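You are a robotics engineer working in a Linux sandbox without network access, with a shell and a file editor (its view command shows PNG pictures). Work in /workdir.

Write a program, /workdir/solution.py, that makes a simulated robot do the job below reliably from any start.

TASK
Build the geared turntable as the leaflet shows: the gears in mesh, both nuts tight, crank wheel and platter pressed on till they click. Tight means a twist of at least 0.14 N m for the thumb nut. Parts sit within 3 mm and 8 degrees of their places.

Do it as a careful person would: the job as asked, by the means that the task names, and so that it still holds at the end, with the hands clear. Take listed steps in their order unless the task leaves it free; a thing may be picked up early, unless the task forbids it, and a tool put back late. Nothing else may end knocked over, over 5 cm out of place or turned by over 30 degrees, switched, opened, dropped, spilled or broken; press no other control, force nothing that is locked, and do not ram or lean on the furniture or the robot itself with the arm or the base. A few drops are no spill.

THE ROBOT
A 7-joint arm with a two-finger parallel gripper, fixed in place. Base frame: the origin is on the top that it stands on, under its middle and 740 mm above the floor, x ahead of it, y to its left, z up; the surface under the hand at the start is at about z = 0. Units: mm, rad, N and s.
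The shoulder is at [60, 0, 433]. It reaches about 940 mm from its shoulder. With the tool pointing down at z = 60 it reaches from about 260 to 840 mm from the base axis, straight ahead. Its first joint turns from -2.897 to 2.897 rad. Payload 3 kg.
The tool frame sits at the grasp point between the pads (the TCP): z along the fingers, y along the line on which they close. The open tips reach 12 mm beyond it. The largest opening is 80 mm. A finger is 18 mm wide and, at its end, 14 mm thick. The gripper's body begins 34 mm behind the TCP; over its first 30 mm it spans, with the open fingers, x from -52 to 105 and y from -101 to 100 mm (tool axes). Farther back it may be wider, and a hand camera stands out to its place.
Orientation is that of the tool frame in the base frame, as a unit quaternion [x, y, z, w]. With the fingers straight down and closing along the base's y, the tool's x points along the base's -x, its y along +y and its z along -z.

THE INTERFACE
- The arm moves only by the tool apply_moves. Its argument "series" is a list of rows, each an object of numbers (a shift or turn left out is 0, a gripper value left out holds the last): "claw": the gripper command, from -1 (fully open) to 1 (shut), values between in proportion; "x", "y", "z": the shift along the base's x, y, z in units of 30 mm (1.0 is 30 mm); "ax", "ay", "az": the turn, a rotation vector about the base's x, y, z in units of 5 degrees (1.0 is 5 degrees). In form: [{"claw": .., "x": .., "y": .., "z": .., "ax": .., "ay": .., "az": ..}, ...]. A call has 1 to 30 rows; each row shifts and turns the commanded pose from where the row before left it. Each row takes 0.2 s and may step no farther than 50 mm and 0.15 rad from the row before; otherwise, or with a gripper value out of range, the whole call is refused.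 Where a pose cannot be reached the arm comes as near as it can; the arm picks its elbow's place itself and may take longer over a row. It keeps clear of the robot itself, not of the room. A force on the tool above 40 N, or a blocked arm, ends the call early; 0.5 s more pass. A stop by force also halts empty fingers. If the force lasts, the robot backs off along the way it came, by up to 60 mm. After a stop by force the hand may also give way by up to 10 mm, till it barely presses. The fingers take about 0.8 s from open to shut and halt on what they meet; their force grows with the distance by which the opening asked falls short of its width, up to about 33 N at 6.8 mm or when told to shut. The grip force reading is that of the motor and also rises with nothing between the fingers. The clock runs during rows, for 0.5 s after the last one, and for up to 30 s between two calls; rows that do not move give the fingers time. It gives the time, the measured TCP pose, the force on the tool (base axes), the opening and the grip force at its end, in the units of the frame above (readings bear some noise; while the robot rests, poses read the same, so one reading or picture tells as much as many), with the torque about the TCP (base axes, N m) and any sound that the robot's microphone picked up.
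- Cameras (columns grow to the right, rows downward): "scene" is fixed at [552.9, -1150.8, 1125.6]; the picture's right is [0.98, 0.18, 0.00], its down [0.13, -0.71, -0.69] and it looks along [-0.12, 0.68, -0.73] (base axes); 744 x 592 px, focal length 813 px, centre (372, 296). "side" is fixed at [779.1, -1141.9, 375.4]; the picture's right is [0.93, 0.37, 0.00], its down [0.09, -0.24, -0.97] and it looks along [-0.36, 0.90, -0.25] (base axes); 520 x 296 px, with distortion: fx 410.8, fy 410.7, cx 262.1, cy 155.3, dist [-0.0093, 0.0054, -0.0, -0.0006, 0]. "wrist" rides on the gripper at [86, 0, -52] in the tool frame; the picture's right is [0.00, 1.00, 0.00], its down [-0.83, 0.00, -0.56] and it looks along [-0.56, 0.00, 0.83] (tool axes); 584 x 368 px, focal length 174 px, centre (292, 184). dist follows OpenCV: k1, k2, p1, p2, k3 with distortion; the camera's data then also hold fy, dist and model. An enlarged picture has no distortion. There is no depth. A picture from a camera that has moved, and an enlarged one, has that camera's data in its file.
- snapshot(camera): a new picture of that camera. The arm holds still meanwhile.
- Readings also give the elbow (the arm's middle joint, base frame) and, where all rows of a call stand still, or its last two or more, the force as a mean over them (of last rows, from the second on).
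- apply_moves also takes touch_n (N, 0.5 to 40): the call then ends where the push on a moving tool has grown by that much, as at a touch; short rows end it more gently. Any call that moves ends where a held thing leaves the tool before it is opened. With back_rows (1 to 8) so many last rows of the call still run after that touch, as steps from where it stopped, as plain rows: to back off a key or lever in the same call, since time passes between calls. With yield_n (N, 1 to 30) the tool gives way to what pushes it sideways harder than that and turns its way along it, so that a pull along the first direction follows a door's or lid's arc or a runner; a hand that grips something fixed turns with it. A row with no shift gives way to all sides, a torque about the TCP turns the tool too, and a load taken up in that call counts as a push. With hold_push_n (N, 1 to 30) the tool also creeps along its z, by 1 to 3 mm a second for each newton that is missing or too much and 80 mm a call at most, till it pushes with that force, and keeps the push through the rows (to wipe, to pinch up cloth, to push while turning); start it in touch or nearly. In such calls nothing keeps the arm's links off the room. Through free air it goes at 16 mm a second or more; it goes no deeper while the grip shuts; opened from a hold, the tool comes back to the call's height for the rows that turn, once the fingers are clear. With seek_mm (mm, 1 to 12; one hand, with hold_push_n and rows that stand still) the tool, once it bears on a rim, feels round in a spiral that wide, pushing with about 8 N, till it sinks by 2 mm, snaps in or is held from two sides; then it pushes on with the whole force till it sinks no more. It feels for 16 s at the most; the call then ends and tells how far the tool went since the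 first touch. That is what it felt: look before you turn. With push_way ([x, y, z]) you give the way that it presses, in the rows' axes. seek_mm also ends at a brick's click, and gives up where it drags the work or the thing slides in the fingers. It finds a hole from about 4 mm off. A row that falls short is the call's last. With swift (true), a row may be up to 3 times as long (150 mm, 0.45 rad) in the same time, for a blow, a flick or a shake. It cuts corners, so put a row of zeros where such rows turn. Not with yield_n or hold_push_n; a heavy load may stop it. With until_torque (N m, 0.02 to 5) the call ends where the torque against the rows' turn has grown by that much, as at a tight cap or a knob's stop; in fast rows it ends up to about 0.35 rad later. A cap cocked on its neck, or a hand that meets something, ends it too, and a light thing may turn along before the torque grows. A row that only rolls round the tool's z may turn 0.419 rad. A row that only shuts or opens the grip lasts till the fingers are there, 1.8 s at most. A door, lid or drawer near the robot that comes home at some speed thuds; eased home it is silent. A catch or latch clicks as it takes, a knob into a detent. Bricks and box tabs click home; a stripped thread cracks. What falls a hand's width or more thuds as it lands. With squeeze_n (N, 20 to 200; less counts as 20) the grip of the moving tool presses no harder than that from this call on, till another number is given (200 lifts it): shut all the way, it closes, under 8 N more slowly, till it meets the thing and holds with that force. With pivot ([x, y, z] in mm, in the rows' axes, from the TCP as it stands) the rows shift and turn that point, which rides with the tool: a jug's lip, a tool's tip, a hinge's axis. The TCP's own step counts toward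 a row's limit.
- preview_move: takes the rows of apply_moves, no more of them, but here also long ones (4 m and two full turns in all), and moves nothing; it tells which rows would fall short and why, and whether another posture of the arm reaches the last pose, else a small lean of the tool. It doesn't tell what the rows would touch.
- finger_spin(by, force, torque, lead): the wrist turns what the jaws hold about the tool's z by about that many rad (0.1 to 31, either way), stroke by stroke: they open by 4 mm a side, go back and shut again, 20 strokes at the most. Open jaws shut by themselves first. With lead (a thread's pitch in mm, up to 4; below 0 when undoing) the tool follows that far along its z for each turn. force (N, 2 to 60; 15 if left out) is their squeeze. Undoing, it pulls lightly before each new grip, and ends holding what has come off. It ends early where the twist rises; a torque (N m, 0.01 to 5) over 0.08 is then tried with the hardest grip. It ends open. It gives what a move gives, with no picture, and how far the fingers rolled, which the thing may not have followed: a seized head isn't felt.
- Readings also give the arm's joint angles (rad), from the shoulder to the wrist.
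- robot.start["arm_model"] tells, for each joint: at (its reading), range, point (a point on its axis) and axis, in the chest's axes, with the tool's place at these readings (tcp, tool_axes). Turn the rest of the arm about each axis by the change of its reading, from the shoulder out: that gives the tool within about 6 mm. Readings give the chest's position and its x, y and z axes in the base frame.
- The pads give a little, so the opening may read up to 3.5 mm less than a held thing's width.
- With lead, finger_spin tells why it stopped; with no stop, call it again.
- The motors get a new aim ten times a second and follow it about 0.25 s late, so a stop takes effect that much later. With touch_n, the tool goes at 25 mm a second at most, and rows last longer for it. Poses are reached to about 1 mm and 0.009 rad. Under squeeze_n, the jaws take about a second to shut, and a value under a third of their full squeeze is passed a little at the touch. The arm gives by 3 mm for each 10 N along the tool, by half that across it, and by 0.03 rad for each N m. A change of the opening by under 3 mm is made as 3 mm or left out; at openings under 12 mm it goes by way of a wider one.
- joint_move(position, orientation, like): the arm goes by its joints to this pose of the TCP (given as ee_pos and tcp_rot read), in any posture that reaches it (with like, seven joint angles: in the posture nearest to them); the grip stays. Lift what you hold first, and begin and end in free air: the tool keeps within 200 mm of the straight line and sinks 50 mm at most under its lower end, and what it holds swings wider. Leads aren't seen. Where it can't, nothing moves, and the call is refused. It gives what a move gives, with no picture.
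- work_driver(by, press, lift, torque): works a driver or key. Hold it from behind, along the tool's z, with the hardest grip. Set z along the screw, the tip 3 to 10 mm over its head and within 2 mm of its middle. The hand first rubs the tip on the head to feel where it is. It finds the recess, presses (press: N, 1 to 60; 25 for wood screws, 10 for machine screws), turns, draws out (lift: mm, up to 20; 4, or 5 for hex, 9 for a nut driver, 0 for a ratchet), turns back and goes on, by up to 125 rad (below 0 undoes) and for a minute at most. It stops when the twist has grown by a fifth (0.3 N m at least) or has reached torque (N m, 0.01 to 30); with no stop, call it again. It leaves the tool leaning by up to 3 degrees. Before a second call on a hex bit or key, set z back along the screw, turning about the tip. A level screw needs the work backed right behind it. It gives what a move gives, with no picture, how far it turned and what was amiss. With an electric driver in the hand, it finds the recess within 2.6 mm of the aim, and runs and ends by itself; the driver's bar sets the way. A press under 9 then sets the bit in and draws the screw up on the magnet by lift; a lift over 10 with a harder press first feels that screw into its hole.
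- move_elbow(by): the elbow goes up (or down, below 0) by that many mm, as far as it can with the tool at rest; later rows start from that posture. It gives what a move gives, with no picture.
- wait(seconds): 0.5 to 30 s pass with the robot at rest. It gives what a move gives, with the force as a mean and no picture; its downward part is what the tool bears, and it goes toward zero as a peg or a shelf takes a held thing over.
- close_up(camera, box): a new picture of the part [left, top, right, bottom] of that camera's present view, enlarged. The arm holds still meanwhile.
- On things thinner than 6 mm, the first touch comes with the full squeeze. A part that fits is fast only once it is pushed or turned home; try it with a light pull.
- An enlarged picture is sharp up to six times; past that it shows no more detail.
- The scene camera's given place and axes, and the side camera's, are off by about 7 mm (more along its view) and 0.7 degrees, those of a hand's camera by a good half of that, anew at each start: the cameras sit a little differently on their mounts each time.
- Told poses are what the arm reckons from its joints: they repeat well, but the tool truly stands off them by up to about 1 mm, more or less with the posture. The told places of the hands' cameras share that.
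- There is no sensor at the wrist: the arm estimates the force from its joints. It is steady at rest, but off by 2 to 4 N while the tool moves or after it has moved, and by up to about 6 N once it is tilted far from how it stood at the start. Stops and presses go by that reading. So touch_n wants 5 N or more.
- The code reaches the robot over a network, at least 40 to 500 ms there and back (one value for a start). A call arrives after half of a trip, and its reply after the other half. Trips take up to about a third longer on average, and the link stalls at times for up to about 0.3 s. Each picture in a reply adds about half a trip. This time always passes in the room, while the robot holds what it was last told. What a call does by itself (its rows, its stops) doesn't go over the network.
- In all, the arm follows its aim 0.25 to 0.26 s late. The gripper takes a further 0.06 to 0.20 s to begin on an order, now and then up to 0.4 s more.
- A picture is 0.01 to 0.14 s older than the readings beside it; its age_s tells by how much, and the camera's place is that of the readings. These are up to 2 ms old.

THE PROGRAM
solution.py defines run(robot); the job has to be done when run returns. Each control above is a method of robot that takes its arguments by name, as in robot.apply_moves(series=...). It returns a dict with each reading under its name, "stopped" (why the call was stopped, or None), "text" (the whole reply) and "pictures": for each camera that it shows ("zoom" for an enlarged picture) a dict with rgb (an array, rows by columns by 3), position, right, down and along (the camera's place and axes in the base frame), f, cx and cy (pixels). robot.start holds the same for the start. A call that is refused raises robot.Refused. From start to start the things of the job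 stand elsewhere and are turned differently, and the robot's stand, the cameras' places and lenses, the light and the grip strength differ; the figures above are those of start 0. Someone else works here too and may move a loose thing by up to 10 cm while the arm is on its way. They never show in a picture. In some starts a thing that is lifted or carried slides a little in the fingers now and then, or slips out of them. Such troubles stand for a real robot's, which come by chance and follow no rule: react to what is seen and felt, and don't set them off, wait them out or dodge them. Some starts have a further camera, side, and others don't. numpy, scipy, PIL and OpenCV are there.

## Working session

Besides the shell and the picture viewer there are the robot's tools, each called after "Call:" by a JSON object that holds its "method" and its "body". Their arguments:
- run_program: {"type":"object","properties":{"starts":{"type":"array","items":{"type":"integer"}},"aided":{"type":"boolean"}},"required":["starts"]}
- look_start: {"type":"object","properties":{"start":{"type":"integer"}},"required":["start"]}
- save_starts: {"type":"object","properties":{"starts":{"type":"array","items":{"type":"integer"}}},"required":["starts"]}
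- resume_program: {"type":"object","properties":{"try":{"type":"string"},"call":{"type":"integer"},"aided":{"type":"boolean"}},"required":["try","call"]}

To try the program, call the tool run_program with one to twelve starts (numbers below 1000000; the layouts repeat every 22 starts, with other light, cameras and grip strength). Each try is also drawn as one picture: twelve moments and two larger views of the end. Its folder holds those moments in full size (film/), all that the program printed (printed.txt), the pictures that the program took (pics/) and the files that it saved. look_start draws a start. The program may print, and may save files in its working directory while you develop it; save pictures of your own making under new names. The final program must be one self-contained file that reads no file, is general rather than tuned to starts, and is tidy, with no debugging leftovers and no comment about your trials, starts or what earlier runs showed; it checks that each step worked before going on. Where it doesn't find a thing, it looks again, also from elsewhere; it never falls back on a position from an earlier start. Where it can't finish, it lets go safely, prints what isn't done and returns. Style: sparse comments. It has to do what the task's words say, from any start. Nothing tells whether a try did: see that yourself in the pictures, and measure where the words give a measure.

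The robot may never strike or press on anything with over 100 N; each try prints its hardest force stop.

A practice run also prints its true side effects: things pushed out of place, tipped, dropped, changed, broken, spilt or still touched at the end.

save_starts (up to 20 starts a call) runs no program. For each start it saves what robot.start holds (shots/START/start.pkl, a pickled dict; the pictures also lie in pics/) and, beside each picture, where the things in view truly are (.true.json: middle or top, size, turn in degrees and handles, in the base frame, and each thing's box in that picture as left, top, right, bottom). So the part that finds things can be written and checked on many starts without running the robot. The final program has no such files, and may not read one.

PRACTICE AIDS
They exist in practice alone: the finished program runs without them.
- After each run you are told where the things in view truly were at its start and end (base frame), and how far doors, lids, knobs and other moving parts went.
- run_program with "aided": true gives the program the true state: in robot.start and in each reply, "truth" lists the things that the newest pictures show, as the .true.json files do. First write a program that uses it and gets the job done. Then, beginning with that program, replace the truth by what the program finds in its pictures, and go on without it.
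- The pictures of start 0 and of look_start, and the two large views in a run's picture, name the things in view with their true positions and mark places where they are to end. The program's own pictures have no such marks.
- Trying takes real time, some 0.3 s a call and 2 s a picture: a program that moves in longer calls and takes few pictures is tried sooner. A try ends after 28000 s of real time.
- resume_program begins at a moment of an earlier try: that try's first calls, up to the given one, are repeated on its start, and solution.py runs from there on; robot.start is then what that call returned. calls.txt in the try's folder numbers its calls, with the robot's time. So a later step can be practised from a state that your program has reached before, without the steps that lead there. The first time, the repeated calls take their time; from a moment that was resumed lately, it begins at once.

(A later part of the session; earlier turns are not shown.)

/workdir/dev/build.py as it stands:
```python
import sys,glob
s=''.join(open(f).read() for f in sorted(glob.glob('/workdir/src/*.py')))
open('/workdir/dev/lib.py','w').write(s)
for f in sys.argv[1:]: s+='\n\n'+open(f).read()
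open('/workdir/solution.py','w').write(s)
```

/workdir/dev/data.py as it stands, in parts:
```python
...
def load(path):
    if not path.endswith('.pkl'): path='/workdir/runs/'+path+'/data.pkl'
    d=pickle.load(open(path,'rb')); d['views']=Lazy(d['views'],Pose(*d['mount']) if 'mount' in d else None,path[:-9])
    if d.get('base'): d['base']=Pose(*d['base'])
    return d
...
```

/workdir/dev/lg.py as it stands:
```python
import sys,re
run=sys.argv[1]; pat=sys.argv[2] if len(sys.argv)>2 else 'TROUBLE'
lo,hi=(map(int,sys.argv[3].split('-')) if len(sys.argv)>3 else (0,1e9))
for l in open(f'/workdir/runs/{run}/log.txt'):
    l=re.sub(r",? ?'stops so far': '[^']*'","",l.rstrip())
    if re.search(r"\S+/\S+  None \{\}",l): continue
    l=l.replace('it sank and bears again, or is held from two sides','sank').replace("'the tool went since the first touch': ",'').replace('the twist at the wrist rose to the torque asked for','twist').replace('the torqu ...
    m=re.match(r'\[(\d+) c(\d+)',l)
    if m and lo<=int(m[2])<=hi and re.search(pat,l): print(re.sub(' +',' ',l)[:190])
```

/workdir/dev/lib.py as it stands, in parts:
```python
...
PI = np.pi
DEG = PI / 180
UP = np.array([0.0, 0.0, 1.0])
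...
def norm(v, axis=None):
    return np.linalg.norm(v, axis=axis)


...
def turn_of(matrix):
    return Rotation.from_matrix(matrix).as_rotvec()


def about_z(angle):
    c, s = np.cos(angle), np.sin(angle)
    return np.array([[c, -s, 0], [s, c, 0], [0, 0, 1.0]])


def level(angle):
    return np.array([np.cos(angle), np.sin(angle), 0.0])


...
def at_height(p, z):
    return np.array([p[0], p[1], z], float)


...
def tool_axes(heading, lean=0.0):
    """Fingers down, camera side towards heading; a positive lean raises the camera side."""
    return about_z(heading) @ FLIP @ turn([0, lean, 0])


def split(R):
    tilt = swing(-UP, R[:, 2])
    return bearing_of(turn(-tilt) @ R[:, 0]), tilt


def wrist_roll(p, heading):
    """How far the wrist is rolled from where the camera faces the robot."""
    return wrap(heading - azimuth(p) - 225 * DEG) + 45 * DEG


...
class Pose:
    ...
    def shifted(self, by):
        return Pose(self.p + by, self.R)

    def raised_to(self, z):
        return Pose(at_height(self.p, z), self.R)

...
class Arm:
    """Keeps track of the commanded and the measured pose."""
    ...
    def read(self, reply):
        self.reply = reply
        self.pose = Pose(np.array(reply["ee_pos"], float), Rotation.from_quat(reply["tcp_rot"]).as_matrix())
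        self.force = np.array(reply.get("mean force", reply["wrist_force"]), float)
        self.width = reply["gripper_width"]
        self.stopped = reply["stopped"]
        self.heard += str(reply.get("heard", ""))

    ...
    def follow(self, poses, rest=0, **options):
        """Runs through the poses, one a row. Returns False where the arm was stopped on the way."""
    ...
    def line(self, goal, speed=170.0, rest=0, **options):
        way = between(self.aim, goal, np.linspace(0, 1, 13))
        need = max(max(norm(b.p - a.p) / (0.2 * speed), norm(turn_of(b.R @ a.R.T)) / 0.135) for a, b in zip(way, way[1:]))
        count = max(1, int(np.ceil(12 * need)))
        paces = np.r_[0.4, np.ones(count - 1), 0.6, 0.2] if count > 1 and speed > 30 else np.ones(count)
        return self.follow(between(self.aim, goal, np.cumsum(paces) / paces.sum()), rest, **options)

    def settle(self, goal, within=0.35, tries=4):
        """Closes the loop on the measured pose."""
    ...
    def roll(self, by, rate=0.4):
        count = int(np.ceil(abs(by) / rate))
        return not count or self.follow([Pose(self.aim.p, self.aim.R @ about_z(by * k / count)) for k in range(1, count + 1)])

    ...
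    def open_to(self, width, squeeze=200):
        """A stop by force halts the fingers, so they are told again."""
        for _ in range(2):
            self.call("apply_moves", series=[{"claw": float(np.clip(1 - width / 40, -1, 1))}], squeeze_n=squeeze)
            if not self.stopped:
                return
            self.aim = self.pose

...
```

View /tmp/ends053.png

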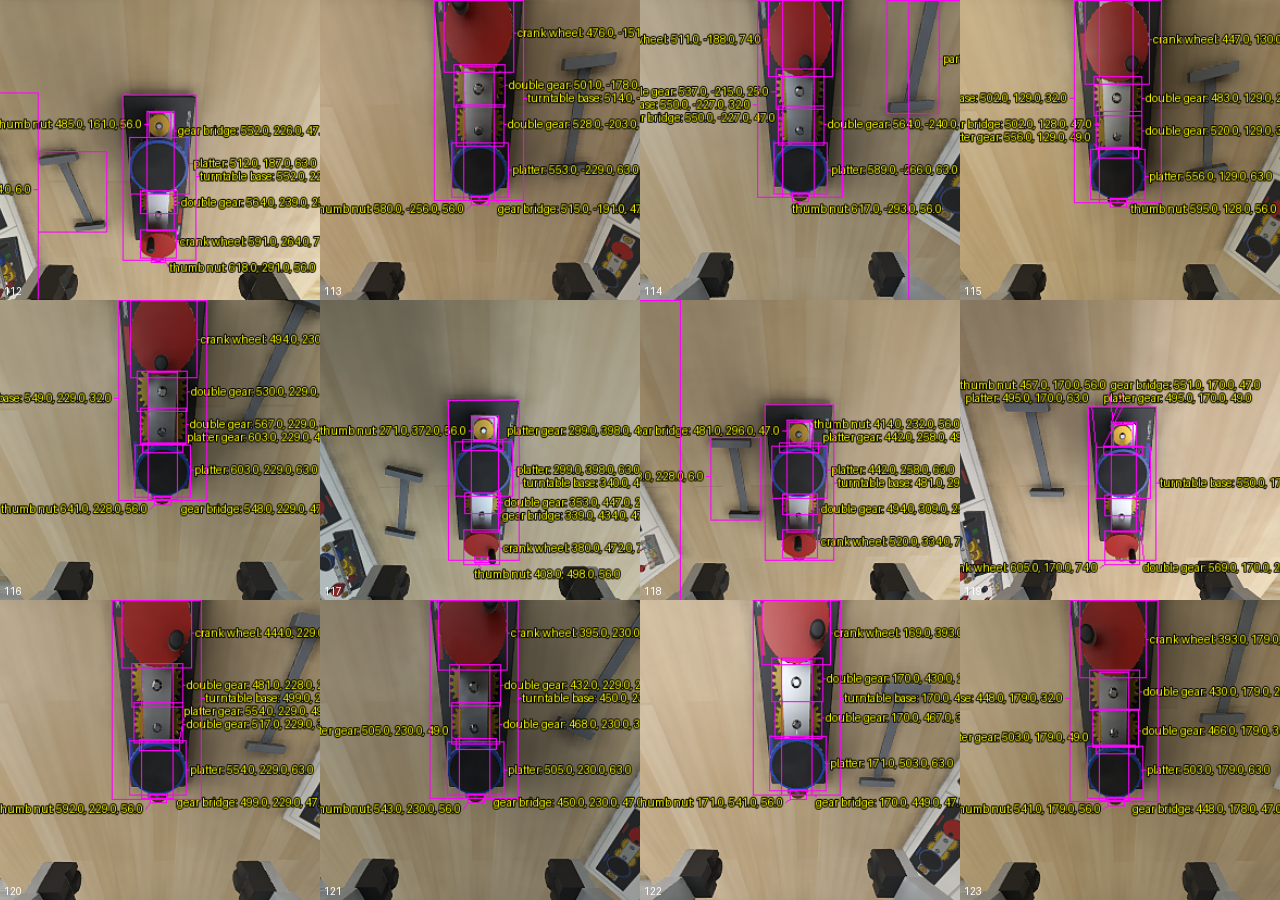

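```bash
cd /workdir && python3 - <<'EOF'
import glob,json,os
from PIL import Image,ImageDraw
E={112:[122,279,340,380],115:[471,937,958,1003,1028,1070,1113],116:[930],117:[295,369,642,713],118:[521,560],119:[586,619,656],120:[124,247,641],121:[420,522,760],122:[564],123:[706]}
cells=[]
for s,es in E.items():
    fs=sorted(glob.glob(f'runs/053_start{s}/pics/*.png'),key=lambda f:int(os.path.basename(f).split('_')[0]))
    ns=[int(os.path.basename(f).split('_')[0]) for f in fs]
    for e in es:
        k=ns.index(e)
        for j in (k-2,k-1):
            im=Image.open(fs[j]).convert('RGB'); im.thumbnail((158,158)); c=Image.new('RGB',(160,160)); c.paste(im,(0,0))
            z=json.load(open(fs[j][:-3]+'json'))['position'][2]
            ImageDraw.Draw(c).text((2,148),f'{s} c{ns[j]} z{z:.0f} >{e}',fill='yellow'); cells.append(c)
M=Image.new('RGB',(10*160,((len(cells)+9)//10)*160))
for i,c in enumerate(cells): M.paste(c,(i%10*160,i//10*160))
M.save('/tmp/eps053.png'); print(M.size)
EOF
```

```text
(1600, 960)
```

View /tmp/eps053.png

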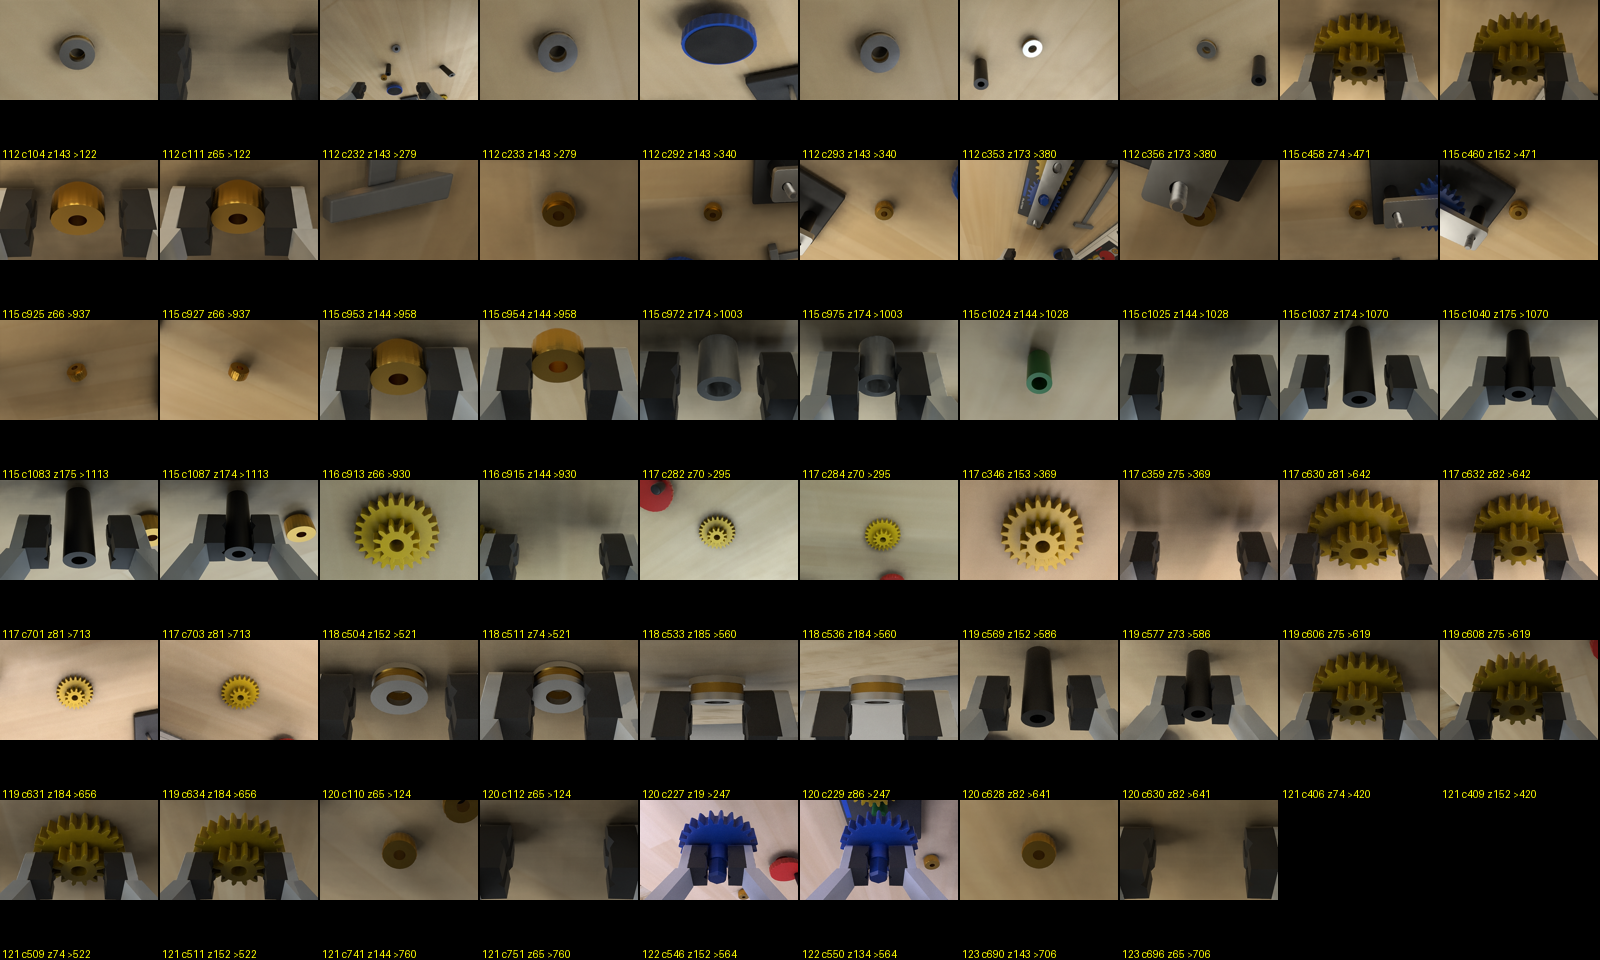

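```bash
cd /workdir && for d in runs/0{36,37,38,39,40,41,42,43}_start*; do [ -f $d/log.txt ] && t=$(grep TWIST $d/log.txt | sed 's/.*TWIST //' | tr '\n' ' ') && [ -n "$t" ] && echo "$t| $(basename $d) calls $(wc -l < $d/calls.txt)"; done | sort -n | head -8; for s in $(seq 112 123); do echo -n "$s:$(wc -l < runs/053_start$s/calls.txt) "; done; echo; python3 - <<'EOF'
import json,glob
f=sorted(glob.glob('/workdir/shots/*/pics/*wrist.true.json')+glob.glob('/workdir/shots/*/pics/*scene.true.json'))[0]
j=json.load(open(f)); j=j if isinstance(j,list) else list(j.values())[0]
print([e for e in j if 'nut' in e['name']][:1])
EOF
```

```text
-0.034 0.025 -0.025 -0.031 -0.077 -0.010 0.037 0.067 0.065 -0.109 -0.018 -0.053 -0.033 -0.053 0.022 0.017 0.036 0.014 -0.045 -0.066 0.057 -0.038 -0.010 0.045 0.032 0.001 -0.138 0.003 -0.010 -0.002 -0.020 0.071 0.027 0.095 -0.063 0.046 0.053 -0.045 -0.005 -0.059 -0.052 0.066 0.087 0.054 -0.025 -0.001 -0.055 -0.025 -0.099 0.040 -0.024 -0.086 -0.029 0.005 -0.055 | 036_start14 calls 5865
0.165 | 036_start18 calls 1368
0.168 0.211 | 042_start57 calls 1264
0.169 -0.042 -0.051 0.095 0.015 -0.057 -0.016 -0.036 -0.043 -0.043 0.111 -0.012 -0.007 0.001 0.026 -0.060 0.020 -0.006 0.018 0.015 0.091 -0.030 -0.106 0.015 0.031 -0.027 0.022 0.014 0.006 -0.023 0.031 0.015 0.011 0.042 0.045 -0.002 | 036_start20 calls 4394
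0.211 0.133 0.219 | 042_start45 calls 1428
0.217 0.194 | 042_start59 calls 1355
0.217 0.279 | 036_start16 calls 1368
0.221 0.277 | 042_start44 calls 1317
112:1269 113:1216 114:1079 115:1534 116:1166 117:1266 118:1232 119:1457 120:1178 121:1210 122:1364 123:1241 Traceback (most recent call last):
  File "<stdin>", line 4, in <module>
TypeError: 'float' object is not iterable
```

```bash
cd /workdir && cat > dev/main10.py <<'EOF'
def run(robot):
    arm=Arm(robot)
    def truth(): return robot.snapshot(camera='wrist')['truth']
    T=truth()+robot.snapshot(camera='scene')['truth']
    b=next(e for e in T if e['name']=='gear bridge'); c=np.array(b['centre'],float); yaw=b['yaw']*DEG
    h=min((yaw,yaw+PI),key=lambda h:abs(wrist_roll(c,h)-25*DEG))
    for s in (-1,1):
        p=c+s*92.75*level(yaw)
        arm.line(Pose(at_height(p,150),tool_axes(h)),speed=80,rest=2)
        def nut(): return min((e for e in truth() if 'nut' in e['name']),key=lambda e:norm(np.array(e['centre'])[:2]-p[:2]))
        p=np.array(nut()['centre'],float); arm.open_to(32)
        over=Pose(at_height(p,66.5),tool_axes(h))
        if not arm.line(over,speed=20,rest=2,touch_n=8): print('touched',arm.pose.p); arm.line(over.raised_to(150)); continue
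        arm.settle(over); out=[f"yaw {nut()['yaw']}"]
        for width,tq in ((32,0.14),(0,0.14),(0,0.18)):
            arm.open_to(width); g=arm.reply['grasp_force']; q=arm.reply['joint angles'][6]
            arm.follow([Pose(over.p,over.R@about_z(0.015*k)) for k in range(1,21)],until_torque=tq)
            st,d=bool(arm.stopped),arm.reply['joint angles'][6]-q
            arm.open_to(32); arm.line(over,speed=20,rest=1)
            out.append(f"{'shut' if width==0 else 'open'} g{g:.0f} {tq}: stop {st} after {d:.2f} rad, yaw {nut()['yaw']}")
        print('; '.join(out))
        arm.line(over.raised_to(150),speed=60,rest=1)
EOF
python3 dev/build.py dev/main10.py
```

```text
(no output)
```

Call:
{"method": "resume_program", "body": {"try": "042_start57", "call": 1264, "aided": true}}

```text
start 57: the program ran to its end; ended at 1742 s after 49 calls; force stops 0; side effects: none; picture: runs/054_start57/film.png
truly, at the start (base frame, mm): thrust bearing middle [613.0, 128.0, 4.0], turned -50.0 degrees; bridge pillar middle [723.0, 278.0, 18.0], turned -5.0 degrees; thrust bearing middle [702.0, 229.0, 4.0], turned 98.0 degrees; bridge pillar middle [686.0, 128.0, 18.0], turned 18.0 degrees; short spacer middle [618.0, 317.0, 8.0], turned -98.0 degrees; long spacer middle [683.0, -9.0, 13.0], turned 7.0 degrees; drive gear middle [519.0, 19.0, 24.0], turned 131.0 degrees; double gear middle [224.0, -12.0, 9.0], turned 128.0 degrees; double gear middle [240.0, 94.0, 9.0], turned -4.0 degrees; platter gear middle [194.0, 317.0, 15.0], turned 142.0 degrees; gear bridge middle [401.0, 308.0, 15.0], turned 1.0 degrees; thumb nut middle [776.0, 13.0, 6.0], turned -134.0 degrees; thumb nut middle [651.0, 81.0, 6.0], turned 112.0 degrees; crank wheel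 middle [252.0, 216.0, 20.0], turned -47.0 degrees; platter middle [772.0, 351.0, 10.0], turned 17.0 degrees; leaflet middle [346.0, 503.0, 133.0], turned 3.0 degrees
truly, at the end (base frame, mm): thrust bearing middle [395.0, 180.0, 13.0], turned -23.0 degrees; bridge pillar middle [543.0, 180.0, 27.0], turned 104.0 degrees; thrust bearing middle [431.0, 180.0, 14.0], turned 91.0 degrees; bridge pillar middle [357.0, 179.0, 27.0], turned 41.0 degrees; short spacer middle [468.0, 180.0, 18.0], turned -114.0 degrees; long spacer middle [505.0, 179.0, 22.0], turned 30.0 degrees; drive gear middle [394.0, 180.0, 40.0], turned 153.0 degrees; double gear middle [468.0, 180.0, 34.0], turned 139.0 degrees; double gear middle [431.0, 179.0, 26.0], turned -10.0 degrees; platter gear middle [504.0, 179.0, 49.0], turned 89.0 degrees; gear bridge middle [450.0, 179.0, 47.0], turned 0.0 degrees; thumb nut middle [543.0, 180.0, 56.0], turned -124.0 degrees; thumb nut middle [357.0, 180.0, 56.0], turned 121.0 degrees; crank wheel middle [394.0, 180.0, 74.0], turned -88.0 degrees; platter middle [504.0, 179.0, 63.0], turned -27.0 degrees; turntable base middle [450.0, 180.0, 32.0], turned 0.0 degrees
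yaw 121.0; open g0 0.14: stop True after 0.07 rad, yaw 121.0; shut g35 0.14: stop False after 0.18 rad, yaw 121.0; shut g35 0.18: stop True after 0.03 rad, yaw 121.0
yaw -124.0; open g0 0.14: stop False after 0.21 rad, yaw -124.0; shut g36 0.14: stop True after 0.02 rad, yaw -124.0; shut g35 0.18: stop False after 0.21 rad, yaw -124.0
```

```bash
cd /workdir && python3 - <<'EOF'
s=open('dev/main10.py').read()
i=s.index("        for width,tq in"); j=s.index("        print('; '.join(out))")
s=s[:i]+'''        Ts=np.arange(0.02,0.5,0.01); res={}; raw={}
        for width in (32,0):
            res[width]=[]; raw[width]=[]
            for tq in Ts:
                arm.open_to(width)
                arm.follow([Pose(over.p,over.R@about_z(0.1*k)) for k in (1,2,3)],until_torque=float(tq))
                res[width].append(bool(arm.stopped))
                if width==0: arm.open_to(32)
                arm.line(over,speed=20,rest=1)
            out.append(f"{'shut' if width==0 else 'open'} {''.join('x' if r else '.' for r in res[width])} level {0.015+0.01*sum(res[width]):.3f}")
        for width,a in ((0,0.01),(32,-0.01)):
            arm.open_to(width)
            for _ in range(40): arm.roll(a); raw[width].append(arm.reply['torque'][2])
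        arm.line(over,speed=20,rest=1)
        out.append(f"raw {np.mean(raw[0])-np.mean(raw[32]):.3f} sd {np.std(raw[32]):.3f}; yaw {nut()['yaw']}")
'''+s[j:]
open('dev/main10.py','w').write(s)
EOF
python3 dev/build.py dev/main10.py
```

```text
(no output)
```

Call:
{"method": "resume_program", "body": {"try": "042_start57", "call": 1264, "aided": true}}

```text
start 57: the program ran to its end; ended at 2694 s after 862 calls; force stops 0; side effects: none; picture: runs/055_start57/film.png
truly, at the start (base frame, mm): thrust bearing middle [613.0, 128.0, 4.0], turned -50.0 degrees; bridge pillar middle [723.0, 278.0, 18.0], turned -5.0 degrees; thrust bearing middle [702.0, 229.0, 4.0], turned 98.0 degrees; bridge pillar middle [686.0, 128.0, 18.0], turned 18.0 degrees; short spacer middle [618.0, 317.0, 8.0], turned -98.0 degrees; long spacer middle [683.0, -9.0, 13.0], turned 7.0 degrees; drive gear middle [519.0, 19.0, 24.0], turned 131.0 degrees; double gear middle [224.0, -12.0, 9.0], turned 128.0 degrees; double gear middle [240.0, 94.0, 9.0], turned -4.0 degrees; platter gear middle [194.0, 317.0, 15.0], turned 142.0 degrees; gear bridge middle [401.0, 308.0, 15.0], turned 1.0 degrees; thumb nut middle [776.0, 13.0, 6.0], turned -134.0 degrees; thumb nut middle [651.0, 81.0, 6.0], turned 112.0 degrees; crank wheel middle [252.0, 216.0, 20.0], turned -47.0 degrees; platter middle [772.0, 351.0, 10.0], turned 17.0 degrees; leaflet middle [346.0, 503.0, 133.0], turned 3.0 degrees
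truly, at the end (base frame, mm): bridge pillar middle [543.0, 180.0, 27.0], turned 104.0 degrees; bridge pillar middle [357.0, 180.0, 27.0], turned 40.0 degrees; long spacer middle [505.0, 180.0, 22.0], turned 35.0 degrees; drive gear middle [394.0, 180.0, 40.0], turned 166.0 degrees; double gear middle [468.0, 180.0, 34.0], turned 143.0 degrees; double gear middle [431.0, 179.0, 26.0], turned -18.0 degrees; platter gear middle [504.0, 180.0, 49.0], turned 88.0 degrees; gear bridge middle [450.0, 179.0, 47.0], turned 0.0 degrees; thumb nut middle [543.0, 180.0, 56.0], turned -126.0 degrees; thumb nut middle [357.0, 180.0, 56.0], turned 119.0 degrees; crank wheel middle [394.0, 180.0, 74.0], turned -76.0 degrees; platter middle [504.0, 180.0, 63.0], turned -28.0 degrees; turntable base middle [450.0, 180.0, 32.0], turned 0.0 degrees; parts rest middle [401.0, 308.0, 6.0], turned 1.0 degrees; leaflet middle [346.0, 503.0, 133.0], turned 3.0 degrees
yaw 121.0; open xxxxxx....x..................................... level 0.085; shut xxxxxxxxxxxxxxxxxxxxxxxxxxxxxxxx................ level 0.335; raw 0.061 sd 0.053; yaw 118.0
yaw -123.0; open xx.xxx.xx......x................................ level 0.095; shut xxxxxxxxx.xx.x.xxx.x............................ level 0.175; raw 0.118 sd 0.075; yaw -126.0
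```

```bash
cd /workdir && cp /tmp/clean_v44.py solution.py && cmp solution.py runs/053_start112/solution.py && echo restored
```

```text
restored
```

```bash
cd /workdir && python3 dev/lg.py 042_start57 'TWIST|STROKE 1.0' && cat > dev/main11.py <<'EOF'
def run(robot):
    arm=Arm(robot); arm.open_to(32)
    arm.roll(-0.6-arm.reply['joint angles'][6],0.3)
    home=Pose(arm.aim.p,tool_axes(split(arm.aim.R)[0])); arm.line(home,speed=20,rest=2); arm.settle(home)
    def nut():
        e=min((e for e in robot.snapshot(camera='wrist')['truth'] if 'nut' in e['name']),key=lambda e:norm(np.array(e['centre'])[:2]-home.p[:2]))
        return e['yaw']
    print('tcp',home.p.round(1),'yaw',nut())
    for width,dz,T in ((32,0,0.12),(0,0,0.28),(0,-1.7,0.28)):
        at=home.shifted(dz*UP); arm.line(at,speed=10,rest=2); arm.settle(at); Ts=[]
        for _ in range(36):
            arm.open_to(width)
            arm.follow([Pose(at.p,at.R@about_z(0.1*k)) for k in range(1,15)],until_torque=float(T))
            Ts.append(T); T=max(T+(0.02 if arm.stopped else -0.02),0.02)
            if width==0: arm.open_to(32)
            arm.aim=Pose(at.p,arm.aim.R) if norm(arm.aim.p-at.p)<1e-6 else arm.aim
            arm.roll(-turn_of(at.R.T@arm.aim.R)[2],0.3); arm.line(at,speed=20,rest=1)
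        print('open' if width else 'shut',dz,f'z{arm.pose.p[2]} level {np.mean(Ts[6:]):.3f} range {min(Ts[6:]):.2f}-{max(Ts[6:]):.2f} yaw',nut())
EOF
python3 dev/build.py dev/main11.py
```

```text
[1174 c894 v249] STROKE 1.0 z66.5 F[1. 0. 1.] q7 -0.456
[1181 c898 v249] STROKE 1.0 z67.0 F[ 0. -1. 0.] q7 -0.463
[1229 c950 v249] TWIST 0.168
[1458 c1092 v261] STROKE 1.0 z66.0 F[ 2. -0. 1.] q7 -0.641
[1464 c1096 v261] STROKE 1.0 z66.5 F[-3. -0. 2.] q7 -0.644
[1513 c1148 v261] TWIST 0.211
```

Call:
{"method": "resume_program", "body": {"try": "042_start57", "call": 950, "aided": true}}

```text
start 57: the program ran to its end; ended at 2056 s after 518 calls; force stops 0; side effects: none; picture: runs/056_start57/film.png
truly, at the start (base frame, mm): thrust bearing middle [613.0, 128.0, 4.0], turned -50.0 degrees; bridge pillar middle [723.0, 278.0, 18.0], turned -5.0 degrees; thrust bearing middle [702.0, 229.0, 4.0], turned 98.0 degrees; bridge pillar middle [686.0, 128.0, 18.0], turned 18.0 degrees; short spacer middle [618.0, 317.0, 8.0], turned -98.0 degrees; long spacer middle [683.0, -9.0, 13.0], turned 7.0 degrees; drive gear middle [519.0, 19.0, 24.0], turned 131.0 degrees; double gear middle [224.0, -12.0, 9.0], turned 128.0 degrees; double gear middle [240.0, 94.0, 9.0], turned -4.0 degrees; platter gear middle [194.0, 317.0, 15.0], turned 142.0 degrees; gear bridge middle [401.0, 308.0, 15.0], turned 1.0 degrees; thumb nut middle [776.0, 13.0, 6.0], turned -134.0 degrees; thumb nut middle [651.0, 81.0, 6.0], turned 112.0 degrees; crank wheel middle [252.0, 216.0, 20.0], turned -47.0 degrees; platter middle [772.0, 351.0, 10.0], turned 17.0 degrees; leaflet middle [346.0, 503.0, 133.0], turned 3.0 degrees
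truly, at the end (base frame, mm): thrust bearing middle [394.0, 179.0, 14.0], turned -22.0 degrees; bridge pillar middle [542.0, 179.0, 27.0], turned 104.0 degrees; thrust bearing middle [431.0, 179.0, 14.0], turned 91.0 degrees; bridge pillar middle [356.0, 179.0, 27.0], turned 41.0 degrees; short spacer middle [467.0, 179.0, 18.0], turned -114.0 degrees; long spacer middle [503.0, 179.0, 22.0], turned 30.0 degrees; drive gear middle [394.0, 179.0, 41.0], turned 151.0 degrees; double gear middle [467.0, 179.0, 34.0], turned 136.0 degrees; double gear middle [431.0, 179.0, 26.0], turned -9.0 degrees; platter gear middle [504.0, 179.0, 49.0], turned 93.0 degrees; gear bridge middle [449.0, 179.0, 47.0], turned 0.0 degrees; thumb nut middle [776.0, 13.0, 6.0], turned -134.0 degrees; thumb nut middle [356.0, 179.0, 56.0], turned 102.0 degrees; crank wheel middle [252.0, 216.0, 20.0], turned -47.0 degrees; platter middle [772.0, 351.0, 10.0], turned 17.0 degrees; turntable base middle [449.0, 179.0, 32.0], turned 0.0 degrees
tcp [356.3 178.9  66.9] yaw 121.0
open 0 z66.4 level 0.102 range 0.06-0.14 yaw 121.0
shut 0 z67.5 level 0.314 range 0.28-0.36 yaw 110.0
shut -1.7 z64.8 level 0.339 range 0.30-0.36 yaw 102.0
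```

```bash
cd /workdir && cp /tmp/clean_v44.py solution.py && cmp solution.py runs/053_start112/solution.py && echo restored
```

```text
restored
```

```bash
cd /workdir && cmp solution.py runs/053_start123/solution.py && python3 -m py_compile solution.py && echo "solution.py is the version of the 12 unaided tries" && rm -rf __pycache__
```

```text
solution.py is the version of the 12 unaided tries
```

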